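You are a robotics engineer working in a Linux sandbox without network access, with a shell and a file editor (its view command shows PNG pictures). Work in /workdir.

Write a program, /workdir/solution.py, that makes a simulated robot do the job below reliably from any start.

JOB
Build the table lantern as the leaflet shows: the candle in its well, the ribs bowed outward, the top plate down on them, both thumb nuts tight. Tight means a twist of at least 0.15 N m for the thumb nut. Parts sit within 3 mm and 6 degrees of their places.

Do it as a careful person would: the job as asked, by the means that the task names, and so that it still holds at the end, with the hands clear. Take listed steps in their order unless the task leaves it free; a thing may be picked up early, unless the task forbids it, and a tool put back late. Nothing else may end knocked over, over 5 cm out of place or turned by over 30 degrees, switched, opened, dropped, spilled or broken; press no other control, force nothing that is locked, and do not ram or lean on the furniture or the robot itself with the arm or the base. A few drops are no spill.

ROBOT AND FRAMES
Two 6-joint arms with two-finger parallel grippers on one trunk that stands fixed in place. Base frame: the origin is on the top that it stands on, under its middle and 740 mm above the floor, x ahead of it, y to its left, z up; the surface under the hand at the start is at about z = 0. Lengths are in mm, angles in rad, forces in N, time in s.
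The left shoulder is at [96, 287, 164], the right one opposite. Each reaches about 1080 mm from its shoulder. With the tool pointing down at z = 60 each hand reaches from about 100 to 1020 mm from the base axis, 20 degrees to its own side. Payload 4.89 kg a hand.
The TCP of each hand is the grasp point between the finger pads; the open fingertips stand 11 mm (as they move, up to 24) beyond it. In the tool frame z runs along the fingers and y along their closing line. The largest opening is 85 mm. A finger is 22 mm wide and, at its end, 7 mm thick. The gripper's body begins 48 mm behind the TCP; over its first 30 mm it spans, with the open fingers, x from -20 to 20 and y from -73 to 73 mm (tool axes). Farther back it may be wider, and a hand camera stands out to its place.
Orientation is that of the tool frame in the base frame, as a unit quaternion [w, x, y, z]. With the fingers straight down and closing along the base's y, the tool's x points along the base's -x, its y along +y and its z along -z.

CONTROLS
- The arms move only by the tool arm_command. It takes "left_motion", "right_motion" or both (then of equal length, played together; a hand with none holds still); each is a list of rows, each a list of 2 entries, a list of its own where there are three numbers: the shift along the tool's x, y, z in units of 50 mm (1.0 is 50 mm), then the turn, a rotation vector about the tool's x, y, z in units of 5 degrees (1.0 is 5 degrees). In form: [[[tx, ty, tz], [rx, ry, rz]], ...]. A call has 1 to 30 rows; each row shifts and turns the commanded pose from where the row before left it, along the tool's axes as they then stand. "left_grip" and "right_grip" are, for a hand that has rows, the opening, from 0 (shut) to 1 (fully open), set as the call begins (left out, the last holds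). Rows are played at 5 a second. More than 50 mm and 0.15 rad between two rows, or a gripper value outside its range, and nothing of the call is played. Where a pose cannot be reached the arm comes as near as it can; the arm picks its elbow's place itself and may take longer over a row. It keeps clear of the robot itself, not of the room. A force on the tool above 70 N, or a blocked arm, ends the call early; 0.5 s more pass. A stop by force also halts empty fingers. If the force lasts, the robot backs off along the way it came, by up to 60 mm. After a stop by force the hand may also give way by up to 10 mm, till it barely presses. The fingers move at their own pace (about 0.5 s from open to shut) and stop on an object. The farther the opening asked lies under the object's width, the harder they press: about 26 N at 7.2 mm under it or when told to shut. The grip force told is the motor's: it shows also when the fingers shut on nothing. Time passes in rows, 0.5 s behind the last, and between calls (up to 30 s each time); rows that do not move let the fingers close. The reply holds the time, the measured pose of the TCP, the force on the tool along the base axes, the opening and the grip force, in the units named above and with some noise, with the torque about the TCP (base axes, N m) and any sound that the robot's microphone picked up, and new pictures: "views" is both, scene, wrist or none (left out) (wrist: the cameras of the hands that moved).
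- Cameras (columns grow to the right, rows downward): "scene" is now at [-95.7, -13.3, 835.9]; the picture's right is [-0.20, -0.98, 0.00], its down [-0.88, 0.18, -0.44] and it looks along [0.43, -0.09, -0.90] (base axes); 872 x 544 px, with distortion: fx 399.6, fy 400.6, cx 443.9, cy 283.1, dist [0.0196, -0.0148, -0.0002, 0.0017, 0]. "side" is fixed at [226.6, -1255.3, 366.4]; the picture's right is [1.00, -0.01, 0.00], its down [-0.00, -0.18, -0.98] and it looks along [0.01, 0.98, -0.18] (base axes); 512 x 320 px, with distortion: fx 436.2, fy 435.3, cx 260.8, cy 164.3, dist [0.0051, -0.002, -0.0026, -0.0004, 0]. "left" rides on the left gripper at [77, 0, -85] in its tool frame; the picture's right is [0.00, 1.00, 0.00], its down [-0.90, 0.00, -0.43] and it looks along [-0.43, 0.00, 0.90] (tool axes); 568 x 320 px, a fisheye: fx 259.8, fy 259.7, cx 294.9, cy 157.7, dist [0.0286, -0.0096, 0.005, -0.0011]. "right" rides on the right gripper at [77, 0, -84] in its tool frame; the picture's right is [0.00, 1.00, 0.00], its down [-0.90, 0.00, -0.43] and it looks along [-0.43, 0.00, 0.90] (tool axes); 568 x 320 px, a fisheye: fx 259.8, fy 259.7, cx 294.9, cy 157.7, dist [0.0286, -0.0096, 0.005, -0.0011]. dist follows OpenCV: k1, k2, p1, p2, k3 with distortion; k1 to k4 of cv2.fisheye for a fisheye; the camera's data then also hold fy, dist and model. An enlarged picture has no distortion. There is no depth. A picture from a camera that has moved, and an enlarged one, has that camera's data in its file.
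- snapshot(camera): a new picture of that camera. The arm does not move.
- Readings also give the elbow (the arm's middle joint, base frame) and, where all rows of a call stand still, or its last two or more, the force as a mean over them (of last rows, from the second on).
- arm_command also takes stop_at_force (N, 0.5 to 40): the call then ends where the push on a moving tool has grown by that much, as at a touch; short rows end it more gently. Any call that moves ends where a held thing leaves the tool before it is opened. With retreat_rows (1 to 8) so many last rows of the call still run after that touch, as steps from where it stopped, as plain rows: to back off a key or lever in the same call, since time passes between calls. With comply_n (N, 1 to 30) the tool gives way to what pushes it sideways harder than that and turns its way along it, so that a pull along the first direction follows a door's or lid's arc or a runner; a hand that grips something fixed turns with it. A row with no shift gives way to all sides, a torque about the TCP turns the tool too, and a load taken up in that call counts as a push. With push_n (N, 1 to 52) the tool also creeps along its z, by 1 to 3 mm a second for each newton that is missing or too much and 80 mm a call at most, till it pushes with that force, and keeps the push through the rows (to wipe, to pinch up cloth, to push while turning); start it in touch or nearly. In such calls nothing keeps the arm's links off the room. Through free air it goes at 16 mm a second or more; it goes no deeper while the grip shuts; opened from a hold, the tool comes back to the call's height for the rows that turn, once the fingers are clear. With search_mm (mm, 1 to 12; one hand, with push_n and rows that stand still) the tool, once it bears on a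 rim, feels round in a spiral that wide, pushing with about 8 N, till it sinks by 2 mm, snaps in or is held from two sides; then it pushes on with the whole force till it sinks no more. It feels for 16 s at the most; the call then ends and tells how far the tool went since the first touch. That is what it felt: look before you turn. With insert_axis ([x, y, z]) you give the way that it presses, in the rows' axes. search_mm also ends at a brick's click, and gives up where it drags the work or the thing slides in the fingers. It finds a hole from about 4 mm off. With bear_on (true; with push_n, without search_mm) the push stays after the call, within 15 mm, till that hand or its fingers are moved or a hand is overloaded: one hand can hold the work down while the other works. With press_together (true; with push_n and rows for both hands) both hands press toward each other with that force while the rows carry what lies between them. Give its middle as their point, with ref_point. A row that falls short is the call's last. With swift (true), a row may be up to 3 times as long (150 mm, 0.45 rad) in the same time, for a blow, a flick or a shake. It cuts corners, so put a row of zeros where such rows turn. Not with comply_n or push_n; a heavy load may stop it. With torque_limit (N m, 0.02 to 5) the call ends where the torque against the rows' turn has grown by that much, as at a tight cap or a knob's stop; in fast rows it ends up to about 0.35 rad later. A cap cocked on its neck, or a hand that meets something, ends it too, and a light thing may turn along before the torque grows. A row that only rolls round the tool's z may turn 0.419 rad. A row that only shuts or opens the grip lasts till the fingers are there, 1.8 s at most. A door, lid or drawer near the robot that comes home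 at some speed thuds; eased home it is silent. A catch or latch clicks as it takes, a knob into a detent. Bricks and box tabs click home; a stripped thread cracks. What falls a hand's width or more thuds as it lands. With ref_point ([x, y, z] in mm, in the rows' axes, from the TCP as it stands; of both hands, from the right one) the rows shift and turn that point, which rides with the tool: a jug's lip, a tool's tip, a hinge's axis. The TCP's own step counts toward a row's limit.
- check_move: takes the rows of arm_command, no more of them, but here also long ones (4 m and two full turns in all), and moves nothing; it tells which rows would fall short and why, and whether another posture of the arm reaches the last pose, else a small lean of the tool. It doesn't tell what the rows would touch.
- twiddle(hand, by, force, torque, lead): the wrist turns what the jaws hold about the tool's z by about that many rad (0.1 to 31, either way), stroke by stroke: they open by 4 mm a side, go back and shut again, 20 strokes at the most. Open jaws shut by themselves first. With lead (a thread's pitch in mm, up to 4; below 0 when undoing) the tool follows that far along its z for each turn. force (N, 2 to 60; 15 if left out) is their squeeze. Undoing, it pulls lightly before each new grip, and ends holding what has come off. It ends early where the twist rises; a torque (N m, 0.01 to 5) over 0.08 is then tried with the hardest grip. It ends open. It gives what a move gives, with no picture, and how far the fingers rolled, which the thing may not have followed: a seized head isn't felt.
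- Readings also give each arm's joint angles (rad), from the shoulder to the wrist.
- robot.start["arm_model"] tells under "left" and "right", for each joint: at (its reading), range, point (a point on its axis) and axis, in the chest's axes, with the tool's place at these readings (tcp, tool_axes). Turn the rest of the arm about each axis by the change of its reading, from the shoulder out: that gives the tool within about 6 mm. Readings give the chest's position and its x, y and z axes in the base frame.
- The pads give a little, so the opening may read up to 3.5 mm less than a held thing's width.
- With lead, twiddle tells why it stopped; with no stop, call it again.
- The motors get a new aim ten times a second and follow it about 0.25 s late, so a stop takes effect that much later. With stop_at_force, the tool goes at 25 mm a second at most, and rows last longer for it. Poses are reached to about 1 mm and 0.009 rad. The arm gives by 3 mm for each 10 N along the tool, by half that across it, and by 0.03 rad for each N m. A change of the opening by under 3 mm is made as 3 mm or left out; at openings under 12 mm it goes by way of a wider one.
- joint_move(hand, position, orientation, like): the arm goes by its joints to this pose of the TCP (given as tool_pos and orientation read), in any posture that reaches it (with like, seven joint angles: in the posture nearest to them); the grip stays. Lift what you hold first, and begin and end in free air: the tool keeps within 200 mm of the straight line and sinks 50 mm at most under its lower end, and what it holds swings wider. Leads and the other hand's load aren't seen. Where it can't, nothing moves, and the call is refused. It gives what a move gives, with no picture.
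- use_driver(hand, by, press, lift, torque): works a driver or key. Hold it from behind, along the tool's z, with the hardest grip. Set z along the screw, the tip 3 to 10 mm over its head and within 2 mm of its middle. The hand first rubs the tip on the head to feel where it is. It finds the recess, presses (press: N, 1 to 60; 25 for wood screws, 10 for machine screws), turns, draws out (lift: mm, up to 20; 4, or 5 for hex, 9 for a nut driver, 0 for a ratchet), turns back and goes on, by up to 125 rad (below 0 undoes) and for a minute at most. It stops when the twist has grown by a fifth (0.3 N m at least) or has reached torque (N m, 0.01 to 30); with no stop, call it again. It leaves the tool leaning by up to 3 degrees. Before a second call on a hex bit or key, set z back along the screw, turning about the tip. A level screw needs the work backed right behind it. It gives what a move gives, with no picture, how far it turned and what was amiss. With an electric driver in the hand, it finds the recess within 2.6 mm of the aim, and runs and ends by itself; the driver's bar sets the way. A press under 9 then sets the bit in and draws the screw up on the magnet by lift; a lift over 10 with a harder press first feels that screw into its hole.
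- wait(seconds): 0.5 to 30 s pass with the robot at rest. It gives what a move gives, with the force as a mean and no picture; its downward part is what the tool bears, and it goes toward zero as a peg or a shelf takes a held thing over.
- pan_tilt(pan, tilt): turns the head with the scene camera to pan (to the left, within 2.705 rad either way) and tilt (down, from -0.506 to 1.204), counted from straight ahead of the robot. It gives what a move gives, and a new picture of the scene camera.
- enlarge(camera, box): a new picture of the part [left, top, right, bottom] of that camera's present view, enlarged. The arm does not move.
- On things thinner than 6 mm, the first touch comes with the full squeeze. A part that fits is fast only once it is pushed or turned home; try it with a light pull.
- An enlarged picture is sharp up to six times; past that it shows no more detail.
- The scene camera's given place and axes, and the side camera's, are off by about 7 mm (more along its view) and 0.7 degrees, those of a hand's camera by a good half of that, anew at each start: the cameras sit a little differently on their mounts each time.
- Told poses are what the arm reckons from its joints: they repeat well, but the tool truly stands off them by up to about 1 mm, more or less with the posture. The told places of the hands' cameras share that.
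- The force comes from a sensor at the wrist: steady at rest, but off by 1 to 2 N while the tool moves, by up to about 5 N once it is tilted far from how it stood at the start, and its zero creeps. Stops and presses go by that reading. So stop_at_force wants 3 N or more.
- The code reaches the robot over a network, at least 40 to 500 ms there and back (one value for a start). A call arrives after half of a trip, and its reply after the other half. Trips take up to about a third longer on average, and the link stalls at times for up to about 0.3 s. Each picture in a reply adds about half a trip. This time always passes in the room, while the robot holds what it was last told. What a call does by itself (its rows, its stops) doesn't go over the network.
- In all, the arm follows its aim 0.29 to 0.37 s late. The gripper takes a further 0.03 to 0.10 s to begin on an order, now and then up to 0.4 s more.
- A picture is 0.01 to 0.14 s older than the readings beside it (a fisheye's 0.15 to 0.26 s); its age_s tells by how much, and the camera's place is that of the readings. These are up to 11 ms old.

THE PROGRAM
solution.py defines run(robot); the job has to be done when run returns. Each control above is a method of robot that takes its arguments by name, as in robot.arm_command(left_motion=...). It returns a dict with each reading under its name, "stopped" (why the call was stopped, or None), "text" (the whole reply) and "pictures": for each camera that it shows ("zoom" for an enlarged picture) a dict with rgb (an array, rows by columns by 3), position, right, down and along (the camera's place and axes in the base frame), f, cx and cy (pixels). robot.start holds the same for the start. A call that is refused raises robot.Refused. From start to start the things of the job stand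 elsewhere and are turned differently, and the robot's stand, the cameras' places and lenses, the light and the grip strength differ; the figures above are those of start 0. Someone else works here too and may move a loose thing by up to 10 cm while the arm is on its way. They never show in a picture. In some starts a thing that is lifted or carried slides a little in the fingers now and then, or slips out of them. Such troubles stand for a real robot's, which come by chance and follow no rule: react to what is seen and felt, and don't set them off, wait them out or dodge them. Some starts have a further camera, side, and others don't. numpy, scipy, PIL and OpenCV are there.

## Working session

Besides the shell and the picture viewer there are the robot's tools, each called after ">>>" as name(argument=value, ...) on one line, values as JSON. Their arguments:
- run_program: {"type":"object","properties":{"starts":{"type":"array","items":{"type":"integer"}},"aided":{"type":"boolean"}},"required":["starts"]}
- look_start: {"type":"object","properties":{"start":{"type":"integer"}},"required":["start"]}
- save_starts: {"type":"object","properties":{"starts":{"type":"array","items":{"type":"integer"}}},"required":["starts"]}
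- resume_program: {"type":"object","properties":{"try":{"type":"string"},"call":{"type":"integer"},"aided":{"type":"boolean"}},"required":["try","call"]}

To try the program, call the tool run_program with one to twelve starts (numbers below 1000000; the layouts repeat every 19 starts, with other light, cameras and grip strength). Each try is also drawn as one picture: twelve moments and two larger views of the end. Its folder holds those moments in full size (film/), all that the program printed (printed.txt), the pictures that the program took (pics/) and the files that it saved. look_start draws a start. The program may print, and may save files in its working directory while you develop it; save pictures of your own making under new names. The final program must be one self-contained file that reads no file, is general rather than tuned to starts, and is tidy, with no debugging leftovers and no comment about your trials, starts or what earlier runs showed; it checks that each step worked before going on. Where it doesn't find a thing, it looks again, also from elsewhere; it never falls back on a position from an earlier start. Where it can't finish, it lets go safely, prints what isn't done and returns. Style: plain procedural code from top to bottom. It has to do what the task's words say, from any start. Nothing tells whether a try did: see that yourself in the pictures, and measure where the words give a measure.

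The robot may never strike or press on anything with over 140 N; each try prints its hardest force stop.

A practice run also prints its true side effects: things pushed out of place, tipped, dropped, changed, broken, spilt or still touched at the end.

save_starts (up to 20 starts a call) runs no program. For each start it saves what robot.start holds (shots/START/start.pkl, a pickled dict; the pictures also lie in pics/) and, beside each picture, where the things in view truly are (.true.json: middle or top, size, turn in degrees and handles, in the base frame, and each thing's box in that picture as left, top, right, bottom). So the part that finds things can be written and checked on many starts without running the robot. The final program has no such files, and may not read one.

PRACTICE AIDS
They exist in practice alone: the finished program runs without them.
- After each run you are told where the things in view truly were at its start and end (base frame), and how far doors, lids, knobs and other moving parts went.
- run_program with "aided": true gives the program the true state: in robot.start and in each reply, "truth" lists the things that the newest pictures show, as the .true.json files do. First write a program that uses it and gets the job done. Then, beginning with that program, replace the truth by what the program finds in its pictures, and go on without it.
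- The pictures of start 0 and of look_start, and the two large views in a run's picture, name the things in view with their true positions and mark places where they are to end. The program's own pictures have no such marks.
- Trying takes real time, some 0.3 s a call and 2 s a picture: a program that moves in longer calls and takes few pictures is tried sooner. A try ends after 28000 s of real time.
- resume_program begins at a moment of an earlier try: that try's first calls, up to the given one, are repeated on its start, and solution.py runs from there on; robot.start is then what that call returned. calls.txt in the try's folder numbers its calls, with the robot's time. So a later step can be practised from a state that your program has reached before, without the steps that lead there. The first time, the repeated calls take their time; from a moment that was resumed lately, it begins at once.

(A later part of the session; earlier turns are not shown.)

```bash
cd /workdir; cat src/p5_do.py
```

```text
# ---------------------------------------------------------------- choosing a grasp

ENTRY = {'rib': TENON, 'top': ROD_TOP - BASE_TOP - RIB_HEIGHT, 'candle': BASE_TOP - WELL_FLOOR,
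         'nut': ROD_TOP - PLATE_TOP}                             # how far it goes in, or down the rods
PROUD = {'rib': 2.5, 'top': 2.5, 'candle': 2.5, 'nut': 9}        # how far above its seat it may stay when put
LOOK_FROM = {'rib': 75, 'top': 130, 'candle': 110, 'nut': 60}    # how far behind its grasp the hand looks at it
NUT_GRASP = shift(z=27) @ turn(z=np.pi / 12) @ DOWN


def opening(kind, grasp):
    return grip_width(kind, grasp) + {'rib': 11, 'top': 24, 'candle': 16, 'nut': 14}[kind]


def usual_grasps(kind):
    """Ways to take a standing part from above: the tool's pose in the part's frame."""
    if kind == 'rib':
        return [shift(out, 0, RIB_HEIGHT - depth) @ DOWN for out, depth in ((20, 15), (20, 10), (14, 2), (8, -7))]
    if kind == 'top':
        return [shift(z=36) @ turn(z=yaw) @ DOWN for yaw in (-np.pi / 2, np.pi / 2)]
    return [turn(z=yaw) @ (shift(z=40) @ DOWN if kind == 'candle' else above(NUT_GRASP, -1)) for yaw in ALL_ROUND]


def pinches(kind):
    """Where fingers can shut on a part: a point between them, their closing line, and how far they reach below the point."""
    if kind == 'rib':
        heights = np.array([15, 30, 45, 56, 105])
        middles = rib_line(0, heights)
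        across = unit(np.cross([0, 1, 0], rib_line(0, heights + 1) - middles))
        return ([(middle, [0, 1, 0], reach) for middle in middles for reach in (5, 14)]
                + [(middle, line, reach) for middle, line in zip(middles[1:4], across[1:4]) for reach in (2, 8)])
    if kind == 'top':
        return [([0, 0, 36], [1, 0, 0], 24)]
    if kind == 'candle':
        return [([0, 0, z], line, reach) for line in polygon(1, 12)[:6] for z, reach in ((32, 15), (25, 8))]
    return [([0, 0, 10.5], line, reach) for line in polygon(1, 24)[1:12:2] for reach in (3.3, 8.5)]


def other_grasps(kind, pose):
    """Ways to take a part however it lies, also with the hand aslant."""
    grasps = []
    for point, line, reach in pinches(kind):
        for y in np.outer([1, -1], pose[:3, :3] @ line):
            z = unit(y[2] * y - UP)
            steep = shift(*apply(pose, point))
            steep[:3, :3] = np.c_[np.cross(y, z), y, z]
            for tilt in (0, 0.4, -0.4, 0.8, -0.8) if abs(y[2]) < 0.75 else ():
                aside = -11 * tilt / 0.8   # the more aslant, the more it is the finger's corner that reaches down
                grasp = inverse(pose) @ steep @ shift(z=reach - (11 - abs(aside)) * abs(np.sin(tilt))) @ turn(y=tilt)
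                grasps.append(grasp @ shift(-aside, 0, -finger_tip(grip_width(kind, grasp))))
    return grasps


def room_to_put(hand, name, grasp, seats):
    """The hand's clearance at each seat (in the base's frame). Parts are put only with the hand about upright."""
    if grasp[2, 2] > -0.93:
        return np.full(len(seats), -1000)
    goals = things['base']['pose'] @ np.array(seats) @ grasp
    return rooms_at(hand, goals, opening(things[name]['kind'], grasp), (0, 30, 80), skip=[name])


def righting_tilt(grasp):
    """The hand's tilt about its closing line at which a part in this grasp is upright."""
    return np.arctan2(grasp[2, 0], -grasp[2, 2])


def grasp_merit(hand, name, grasp, seats):
    """How good it is to take the part like this. A grasp that needs changing before the part is put counts less."""
    kind, goal = things[name]['kind'], things[name]['pose'] @ grasp
    take_room = rooms_at(hand, goal, opening(kind, grasp), (0, 30, 60), (20, 45, LOOK_FROM[kind]), [name])[0]
    if take_room < 1:
        return -np.inf
    lowest = goal[2, 3] + finger_tip(0) * goal[2, 2] - 11 * abs(goal[2, 0])
    merit = min(take_room, 15) / 3 - (lowest - things[name]['pose'][2, 3]) / 2 - effort(hand, behind(goal, 75))[0] / 2
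    put_room = room_to_put(hand, name, grasp, seats).max()
    if put_room > 1 and (kind != 'nut' or grasp[2, 2] < -0.99):
        return merit + min(put_room, 6)
    if kind != 'rib':
        return merit - 20 - 6 * righting_tilt(grasp)**2
    return merit - 20 + 10 * goal[2, 2]**2 if grasp[2, 3] + finger_tip(6) * grasp[2, 2] < 65 else -np.inf


def choose(kind, seats, whim):
    """The part to take next, with the hand and the grasp. The larger the whim, the more the choice is left to chance."""
    fallen = [name for name in loose(kind) if not standing(things[name]['pose'])]
    rounds = [(fallen, True), ([name for name in loose(kind) if name not in fallen], False), (loose(kind), True)]
    for names, aslant in rounds:
        options = [(grasp_merit(hand, name, grasp, seats) + whim * dice.normal(), hand, name, grasp) for name in names
                   for grasp in (other_grasps(kind, things[name]['pose']) if aslant else usual_grasps(kind)) for hand in HANDS]
        for merit, hand, name, grasp in sorted(options, key=lambda option: -option[0])[:8]:
            goal = things[name]['pose'] @ grasp
            if merit > -np.inf and plan(hand, behind(goal, LOOK_FROM[kind]), [goal], opening(kind, grasp)):
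                return hand, name, grasp
    raise Trouble(f'neither hand can get at the {kind}')


# ---------------------------------------------------------------- taking and putting

def align(robot, hand, goal, tool=None, point=(0, 0, 0)):
    """Nudges the hand until a point of the tool's frame stands where it is to be at the goal pose."""
    for _ in range(5):
        pose = tool_pose(hand)
        if tool is not None:
            pose[:3, :3] = tool[:3, :3]
        error = apply(goal, point) - apply(pose, point)
        if (abs(error) < [0.55, 0.55, 0.9]).all():
            break
        slide(robot, hand, shift(*error * 0.8) @ arms[hand]['aim'], 10)


def grab(robot, hand, name, grasp):
    """Goes to a part, looks at it and shuts the fingers on it."""
    arm, kind = arms[hand], things[name]['kind']
    goal, width = things[name]['pose'] @ grasp, opening(kind, grasp)
    set_fingers(robot, hand, width)
    go(robot, hand, behind(goal, LOOK_FROM[kind]), [goal], alone=arms[OTHER[hand]]['load'] == name)
    examine(robot, hand, name)
    goal = things[name]['pose'] @ grasp
    if rooms_at(hand, goal, width, backs=(20, 50), skip=[name])[0] < 0:
        raise Trouble(f'no room to take the {name}')
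    slide(robot, hand, behind(goal, 50))
    align(robot, hand, behind(goal, 50))
    if slide(robot, hand, behind(arm['aim'], -50), 8, stop_at_force=10) and apart(tool_pose(hand), goal)[0] > 3:
        things[name]['lost'] = True
        raise Trouble(f'the fingers met something on the way to the {name}')
    set_fingers(robot, hand, 0)
    hold = inverse(tool_pose(hand)) @ things[name]['pose']
    arm.update(load=name, hold=shift(y=-(hold @ grasp)[1, 3]) @ hold, mishaps=0)


def take(robot, hand, name, grasp):
    grab(robot, hand, name, grasp)
    check_load(robot, hand)
    slide(robot, hand, above(arms[hand]['aim'], 15), 4)
    slide(robot, hand, above(arms[hand]['aim'], 45), 15)


def let_go(robot, hand):
    """Opens the fingers round the part, and draws them off it."""
    arm = arms[hand]
    kind = things[arm['load']]['kind']
    arm['load'] = None
    set_fingers(robot, hand, opening(kind, inverse(arm['hold'])))
    slide(robot, hand, behind(arm['aim'], 40), 10)
    slide(robot, hand, behind(arm['aim'], LOOK_FROM[kind] - 40))


def line_up(robot, hand, seat):
    """Brings the part to just above where it enters its seat (in the base's frame)."""
    arm = arms[hand]
    name = arm['load']
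    kind = things[name]['kind']

    def goal(height):
        pose = things['base']['pose'] @ seat @ inverse(arm['hold'])
        if rooms_at(hand, pose, grip_width(kind, inverse(arm['hold'])), skip=[name])[0] < -1:
            raise Trouble(f'no room to put the {name} as it sits in the fingers')
        return above(pose, ENTRY[kind] + height)

    for height in (8, 2):
        check_load(robot, hand)
        examine_lantern(robot, hand)
        slide(robot, hand, goal(height), 10)
    tool = check_load(robot, hand)
    align(robot, hand, goal(2), tool, arm['hold'][:3, 3])


def put(robot, hand, seat):
    """Lowers the part into its seat until it is felt and seen to be in."""
    arm = arms[hand]
    name = arm['load']
    kind = things[name]['kind']
    goal = above(things['base']['pose'] @ seat, ENTRY[kind]) @ inverse(arm['hold'])
    go(robot, hand, above(goal, 45) @ shift(y=9), [goal])
    for offset in ((0, 0), (0, 0), (1.8, 0), (-1.8, 0), (0, 1.5), (0, -1.5), (3.5, 0), (-3.5, 0)):
        line_up(robot, hand, seat @ shift(*offset))
        touched = slide(robot, hand, above(arm['aim'], -ENTRY[kind] - 10), 1.5, stop_at_force=6)
        check_load(robot, hand)
        height = things[name]['pose'][2, 3] - seat[2, 3]
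        if touched and height < PROUD[kind]:
            return
        slide(robot, hand, above(arm['aim'], ENTRY[kind] + 20 - height), 5)
    raise Trouble(f'the {name} does not go home')


def take_note_of_seat(name):
    """Counts a part as installed if, as last seen, it sits in a vacant seat."""
    thing = things[name]
    kind = thing['kind']
    placing = inverse(things['base']['pose']) @ thing['pose']
    for seat in vacant(kind):
        off = inverse(seat) @ placing
        turned = abs(yaw_of(nearest_turn(off, kind, np.eye(4))))
        if np.hypot(*off[:2, 3]) < 2.5 and abs(off[2, 3]) < PROUD[kind] and off[2, 2] > np.cos(0.08) and (turned < 0.08 or kind == 'nut'):
            thing['seat'] = seat @ shift(z=off[2, 3]) @ turn(z=yaw_of(off)) if kind == 'nut' else seat
            thing['pose'] = things['base']['pose'] @ thing['seat']
            return


def check_seat(robot, hand, name):
    """Makes sure that a part that was let go sits in its seat."""
    thing = things[name]
    thing['lost'] = True
    examine_lantern(robot, hand)
    thing['pose'], sure = measure(robot, hand, name, [2, 2, 3, 0.03, 0.03, 0.03], 2)
    if sure:
        thing['lost'] = False
        take_note_of_seat(name)
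    if 'seat' not in thing:
        raise Trouble(f'the {name} does not sit right')


# ---------------------------------------------------------------- changing a grasp

def set_down(robot, hand):
    """Sets the part down on a free spot of the table, upright if the grasp allows it, or else a quarter turn nearer to that."""
    arm = arms[hand]
    name = arm['load']
    kind, grasp = things[name]['kind'], inverse(arm['hold'])
    upright = righting_tilt(grasp)
    tilt = next(tilt for tilt in (upright, upright - np.sign(upright) * np.pi / 2, 0) if abs(tilt) < 1)
    tool = turn(y=tilt) @ DOWN
    part = placed(tool @ arm['hold'], BALLS[kind])
    tool = shift(*-part[:, :2].mean(0), -(part[:, 2] - part[:, 3]).min()) @ tool
    middle = things['base']['pose'][:3, 3]
    spots = ground((150, 480, middle[1] - 330, middle[1] + 330), 25, 0).reshape(-1, 3)
    balls = obstacles(hand)
    free = (cdist(spots, balls[:, :3]) - balls[:, 3]).min(1) - np.ptp(BALLS[kind][:, :3], axis=0).max() / 2
    merits = np.minimum(free, 75) - 0.1 * np.linalg.norm(spots - [330, middle[1], 0], axis=1) + 3 * dice.normal(size=len(spots))
    for index in np.argsort(-merits)[:60]:
        goals = np.array([shift(*spots[index]) @ turn(z=yaw) @ tool for yaw in ALL_ROUND])
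        spare = rooms_at(hand, goals, opening(kind, grasp), (6, 60), (40, LOOK_FROM[kind]), [name])
        goal = goals[(np.minimum(spare, 15) - effort(hand, goals)).argmax()]
        routes = free[index] > 20 and spare.max() > 8 and plan(hand, above(goal, 60), [above(goal, 6)])
        if routes:
            drive(robot, routes)
            slide(robot, hand, above(goal, -40), 3, stop_at_force=5)
            return let_go(robot, hand)
    raise Trouble(f'nowhere to set the {name} down')


def hand_over(robot, giver, seats):
    """Passes a rib to the other hand, which takes it by its top."""
    taker, name = OTHER[giver], arms[giver]['load']
    held = inverse(arms[giver]['hold'])
    grasp = max(usual_grasps('rib'), key=lambda grasp: min(room_to_put(taker, name, grasp, seats).max(), 6) - grasp[2, 3] / 4)
    between = unit(held[:3, 2] + grasp[:3, 2])
    tipped = turn(*unit(np.cross(UP, between)) * np.arccos(-between[2])) @ shift(-16, 0, -RIB_HEIGHT / 2)
    middle = things['base']['pose'][:3, 3]
    spots = np.vstack([ground((230, 480, middle[1] - 300, middle[1] + 301), 75, z).reshape(-1, 3) for z in (130, 220, 310)])
    poses = np.array([shift(*spot) @ turn(z=yaw) @ tipped for spot in spots for yaw in ALL_ROUND])
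    poses = poses[rooms_at(taker, poses @ grasp, 17, (0, 40), [LOOK_FROM['rib']], [name]) > 12]
    poses = poses[rooms_at(giver, poses @ held, 33, backs=[LOOK_FROM['rib']], load=load_balls(giver)) > 12]
    merits = (np.minimum(np.linalg.norm(poses[:, :2, 3] - middle[:2], axis=1), 200) - poses[:, 2, 3]) / 60
    merits += 0.3 * dice.normal(size=len(poses)) - effort(giver, poses @ held) / 2
    for pose in poses[np.argsort(-merits)]:
        joints = joints_for(taker, [behind(pose @ grasp, back) for back in (0, 40, LOOK_FROM['rib'])])
        spare = clearance(taker, joints, arm_balls(giver, joints_for(giver, pose @ held)[0]), 17)
        routes = (spare > [0, 12, 12]).all() and plan(giver, pose @ held)
        if routes:
            drive(robot, routes)
            check_load(robot, giver)
            grab(robot, taker, name, grasp)
            if not holds(taker):
                raise Trouble(f'the {taker} hand has missed the {name}')
            let_go(robot, giver)
            check_load(robot, taker)
            return
    raise Trouble(f'the hands cannot meet to pass the {name}')


def install(robot, whim, kind, seats, count):
    """Takes a part of this kind and puts it into one of the seats, or changes the grasp on it first.
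    Returns whether so many of its kind are installed."""
    if PARTS[kind] - len(loose(kind)) >= count:
        return True
    seats = vacant(kind, seats)
    if not any(arms[hand]['load'] for hand in HANDS):
        take(robot, *choose(kind, seats, whim))
    hand = next(hand for hand in HANDS if arms[hand]['load'])
    arm = arms[hand]
    name, grasp = arm['load'], inverse(arm['hold'])
    spare = room_to_put(hand, name, grasp, seats)
    if arm['mishaps'] < 3 and spare.max() > 0:
        merits = np.minimum(spare, 6) - effort(hand, things['base']['pose'] @ np.array(seats) @ grasp) / 10
        put(robot, hand, seats[(merits + (spare > 0) * whim * dice.random(len(seats))).argmax()])
        let_go(robot, hand)
        check_seat(robot, hand, name)
    elif arm['mishaps'] < 3 and kind == 'rib':
        hand_over(robot, hand, seats)
    else:
        set_down(robot, hand)
    return 'seat' in things[name]


# ---------------------------------------------------------------- the nuts

def grip_nut(robot, hand, name, like):
    """Shuts the fingers on two flats of a nut that is on its rod, with the hand turned about like this."""
    thing = things[name]
    pose, sure = measure(robot, hand, name, [2, 2, 3, 0.01, 0.01, 0.2], 2)
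    if not sure:
        things['top']['lost'] = True
        raise Trouble(f'cannot see the {name} on its rod')
    base = shift(*(pose - thing['pose'])[:2, 3]) @ things['base']['pose']
    thing.update(pose=level(pose), seat=inverse(base) @ level(pose))
    carry_along(name)
    goal = nearest_turn(thing['pose'], 'nut', like @ inverse(NUT_GRASP)) @ NUT_GRASP
    slide(robot, hand, goal, 10)
    align(robot, hand, goal)
    set_fingers(robot, hand, 0)
    if abs(readings[hand + '_width'] - grip_width('nut', NUT_GRASP)) > 4:
        raise Trouble(f'the fingers have missed the {name}')


def free_stroke(hand, name):
    """The longest run of poses through which this hand can roll while it holds the nut."""
    joints = joints_for(hand, things[name]['pose'] @ NUT_GRASP)[0]
    poses = posture(hand, [[*joints[:5], arms[hand]['side'] * roll] for roll in np.linspace(-2.6, 2.85, 21)])[0]
    free = rooms_at(hand, poses, 39, (0, 60), skip=[name]) > 1
    return poses[max((run[free[run]] for run in np.split(np.arange(len(free)), np.flatnonzero(~free))), key=len)]


def screw_down(robot, whim, name):
    """Screws a nut down its rod, stroke by stroke, until it meets the top plate."""
    thing = things[name]
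    strokes = {hand: free_stroke(hand, name) for hand in HANDS}
    hand = max(HANDS, key=lambda hand: len(strokes[hand]) - effort(hand, thing['pose'] @ NUT_GRASP)[0] + 3 * whim * dice.normal())
    if len(strokes[hand]) < 6:
        raise Trouble(f'no room to turn the {name}')
    arm, (first, last) = arms[hand], wrist_roll(hand, strokes[hand][[0, -1]])
    set_fingers(robot, hand, 39)
    go(robot, hand, above(strokes[hand][0], 60), strokes[hand][::2])
    examine_lantern(robot, hand)
    for _ in range(int(75 / (last - first))):
        grip_nut(robot, hand, name, arm['aim'])
        hold, near = inverse(tool_pose(hand)) @ thing['pose'], thing['pose'][2, 3] < PLATE_TOP + 1.7
        stopped = roll(robot, hand, last, 0.15 if near else 0.3, push_n=6, torque_limit=0.1)
        thing['pose'] = level(tool_pose(hand) @ hold)
        thing['seat'] = inverse(things['base']['pose']) @ thing['pose']
        set_fingers(robot, hand, 39)
        if stopped and near:
            slide(robot, hand, above(arm['aim'], 60), 15)
            examine_lantern(robot, hand)
            return True
        slide(robot, hand, above(arm['aim'], 2))
        roll(robot, hand, first)
    raise Trouble(f'the {name} does not run down')


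def working_poses(name, whim):
    """Ways to tighten a nut, the best first: the hand that turns it, the pose from which it does,
    and the pose in which the other hand bears on the top plate."""
    nut, top = things[name]['pose'], things['top']['pose']
    side = -np.sign((inverse(top) @ nut)[0, 3])
    rests = np.array([shift(*spot) @ turn(z=heading) @ turn(y=tilt) @ DOWN @ turn(z=spin) @ shift(z=-finger_tip(0))
                      for spot in apply(top, [[28 * side, 48, 6], [28 * side, -48, 6]])
                      for heading in ALL_ROUND for tilt in (0.35, 0.55, 0.75) for spin in ALL_ROUND[::3]])
    grips = np.array([level(nut) @ turn(z=-yaw) @ NUT_GRASP for yaw in ALL_ROUND])
    options = []
    for hand in HANDS:
        other = OTHER[hand]
        alone = rooms_at(other, rests, 0, (25, 200))
        free, alone = rests[alone > 5], alone[alone > 5]
        joints, rolls = joints_for(other, above(free, 25)), wrist_roll(hand, grips)
        spare = np.array([clearance(other, joints, arm_balls(hand, posture), 0) for posture in joints_for(hand, grips)])
        spare = np.min([np.roll(spare, -step, 0) for step in range(-1, 5)], axis=0)
        spare[(rolls < -2.7) | (rolls > 1.1) | (rooms_at(hand, grips, 39, (3, 60), skip=[name]) < 0)] = -1
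        for rest, gap, gaps in zip(free, alone, spare.T):
            if gaps.max() > 5:
                merit = min(gaps.max(), 35) + min(gap, 20) - 15 * rest[2, 2] - effort(other, rest)[0] + 3 * whim * dice.normal()
                options.append((merit, hand, grips[gaps.argmax()], rest))
    return [option[1:] for option in sorted(options, key=lambda option: -option[0])]


def tighten(robot, whim, name):
    """One hand bears on the top plate, so that the lantern cannot turn, while the other twists the nut tight."""
    for hand in HANDS:
        set_fingers(robot, hand, 39)
    options = working_poses(name, whim)
    if not options:
        raise Trouble(f'the hands cannot both get at the {name}')
    hand, grip, rest = options[0]
    other = OTHER[hand]
    set_fingers(robot, other, 0)
    go(robot, hand, above(grip, 60), [grip])
    examine_lantern(robot, hand)
    go(robot, other, above(rest, 25), alone=True)
    if not slide(robot, other, above(rest, -8), 2, stop_at_force=5):
        raise Trouble('the fingers do not find the top plate')
    slide(robot, other, above(arms[other]['aim'], -4), 1)
    for twist in (0.24, 0.24, 0.24, 0.2, 0.2, 0.17):
        grip_nut(robot, hand, name, grip)
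        reply = note(robot.twiddle(hand=hand, by=1.5, lead=PITCH, torque=twist, force=60))
        arms[hand].update(aim=tool_pose(hand), width=readings[hand + '_width'])
        set_fingers(robot, hand, 39)
        slide(robot, hand, above(arms[hand]['aim'], 60), 15)
        if 'rose to the torque asked for' in reply['text'].lower() + (reply['stopped'] or ''):
            slide(robot, other, above(arms[other]['aim'], 30), 10)
            return True
    raise Trouble(f'the {name} does not get tight')


# ---------------------------------------------------------------- the job

def free_hands(robot):
    """Notes what has been dropped, opens the empty hands and lifts both."""
    for hand in HANDS:
        arm = arms[hand]
        if arm['load'] and not holds(hand):
            things[arm['load']]['lost'] = True
            arm['load'] = None
        if not arm['load'] and readings[hand + '_gripper_force'] > 5 and readings[hand + '_width'] > 2:
            set_fingers(robot, hand, min(readings[hand + '_width'] + 14, 85))
    for hand in sorted(HANDS, key=lambda hand: arms[hand]['load'] is not None):
        arm = arms[hand]
        if not arm['load'] and arm['aim'][2, 2] > -0.95 and rooms_at(hand, behind(arm['aim'], 50), arm['width'])[0] > 0:
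            slide(robot, hand, behind(arm['aim'], 50), 15)
        rise(robot, hand, np.clip(280 - arm['aim'][2, 3], 0, 180))
        if not arm['load'] and clearance(hand, joints_now(hand), obstacles(hand, joints_now(OTHER[hand])), 85)[0] > 10:
            set_fingers(robot, hand, 85)


def recover(robot):
    """After a mishap: frees the hands, and finds whatever has been dropped or moved."""
    free_hands(robot)
    for hand in HANDS:
        arms[hand]['mishaps'] += 1
    held = [arms[hand]['load'] for hand in HANDS]
    for name in [name for name in things if things[name].get('lost') and name not in held]:
        find_again(robot, name)
        if 'seat' not in things[name]:
            take_note_of_seat(name)


def clear_away(robot, whim):
    """Sets down whatever is still held, and takes the hands clear."""
    for thing in things.values():
        thing['lost'] = False
    free_hands(robot)
    for hand in HANDS:
        if arms[hand]['load']:
            set_down(robot, hand)
            return False
    return True


def persist(robot, step, *arguments):
    """Repeats a step until it says that it is done, and puts things right after each mishap. Returns whether it is done."""
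    mishaps, upset = 0, False
    for _ in range(16):
        try:
            if upset:
                recover(robot)
            upset = False
            if step(robot, max(mishaps - 1, 0), *arguments):
                return True
        except (Trouble, robot.Refused) as trouble:
            print(trouble)
            mishaps, upset = mishaps + 1, True
    return False


def run(robot):
    steps = [('finding the parts', survey), ('the candle', install, 'candle', SEATS['candle'], 1)]
    steps += [(f'rib {count}', install, 'rib', SEATS['rib'][:3 if count <= 3 else 6], count) for count in range(1, 7)]
    steps += [('the top plate', install, 'top', SEATS['top'], 1)]
    steps += [(f'putting on nut {count}', install, 'nut', SEATS['nut'], count) for count in (1, 2)]
    steps += [(f'screwing down {name}', screw_down, name) for name in ('nut 1', 'nut 2')]
    steps += [(f'tightening {name}', tighten, name) for name in ('nut 1', 'nut 2')]
    get_ready(robot)
    while steps and persist(robot, *steps[0][1:]):
        steps.pop(0)
    persist(robot, clear_away)
    print('Not done: ' + ', '.join(step[0] for step in steps) if steps else 'The lantern is built.')
```

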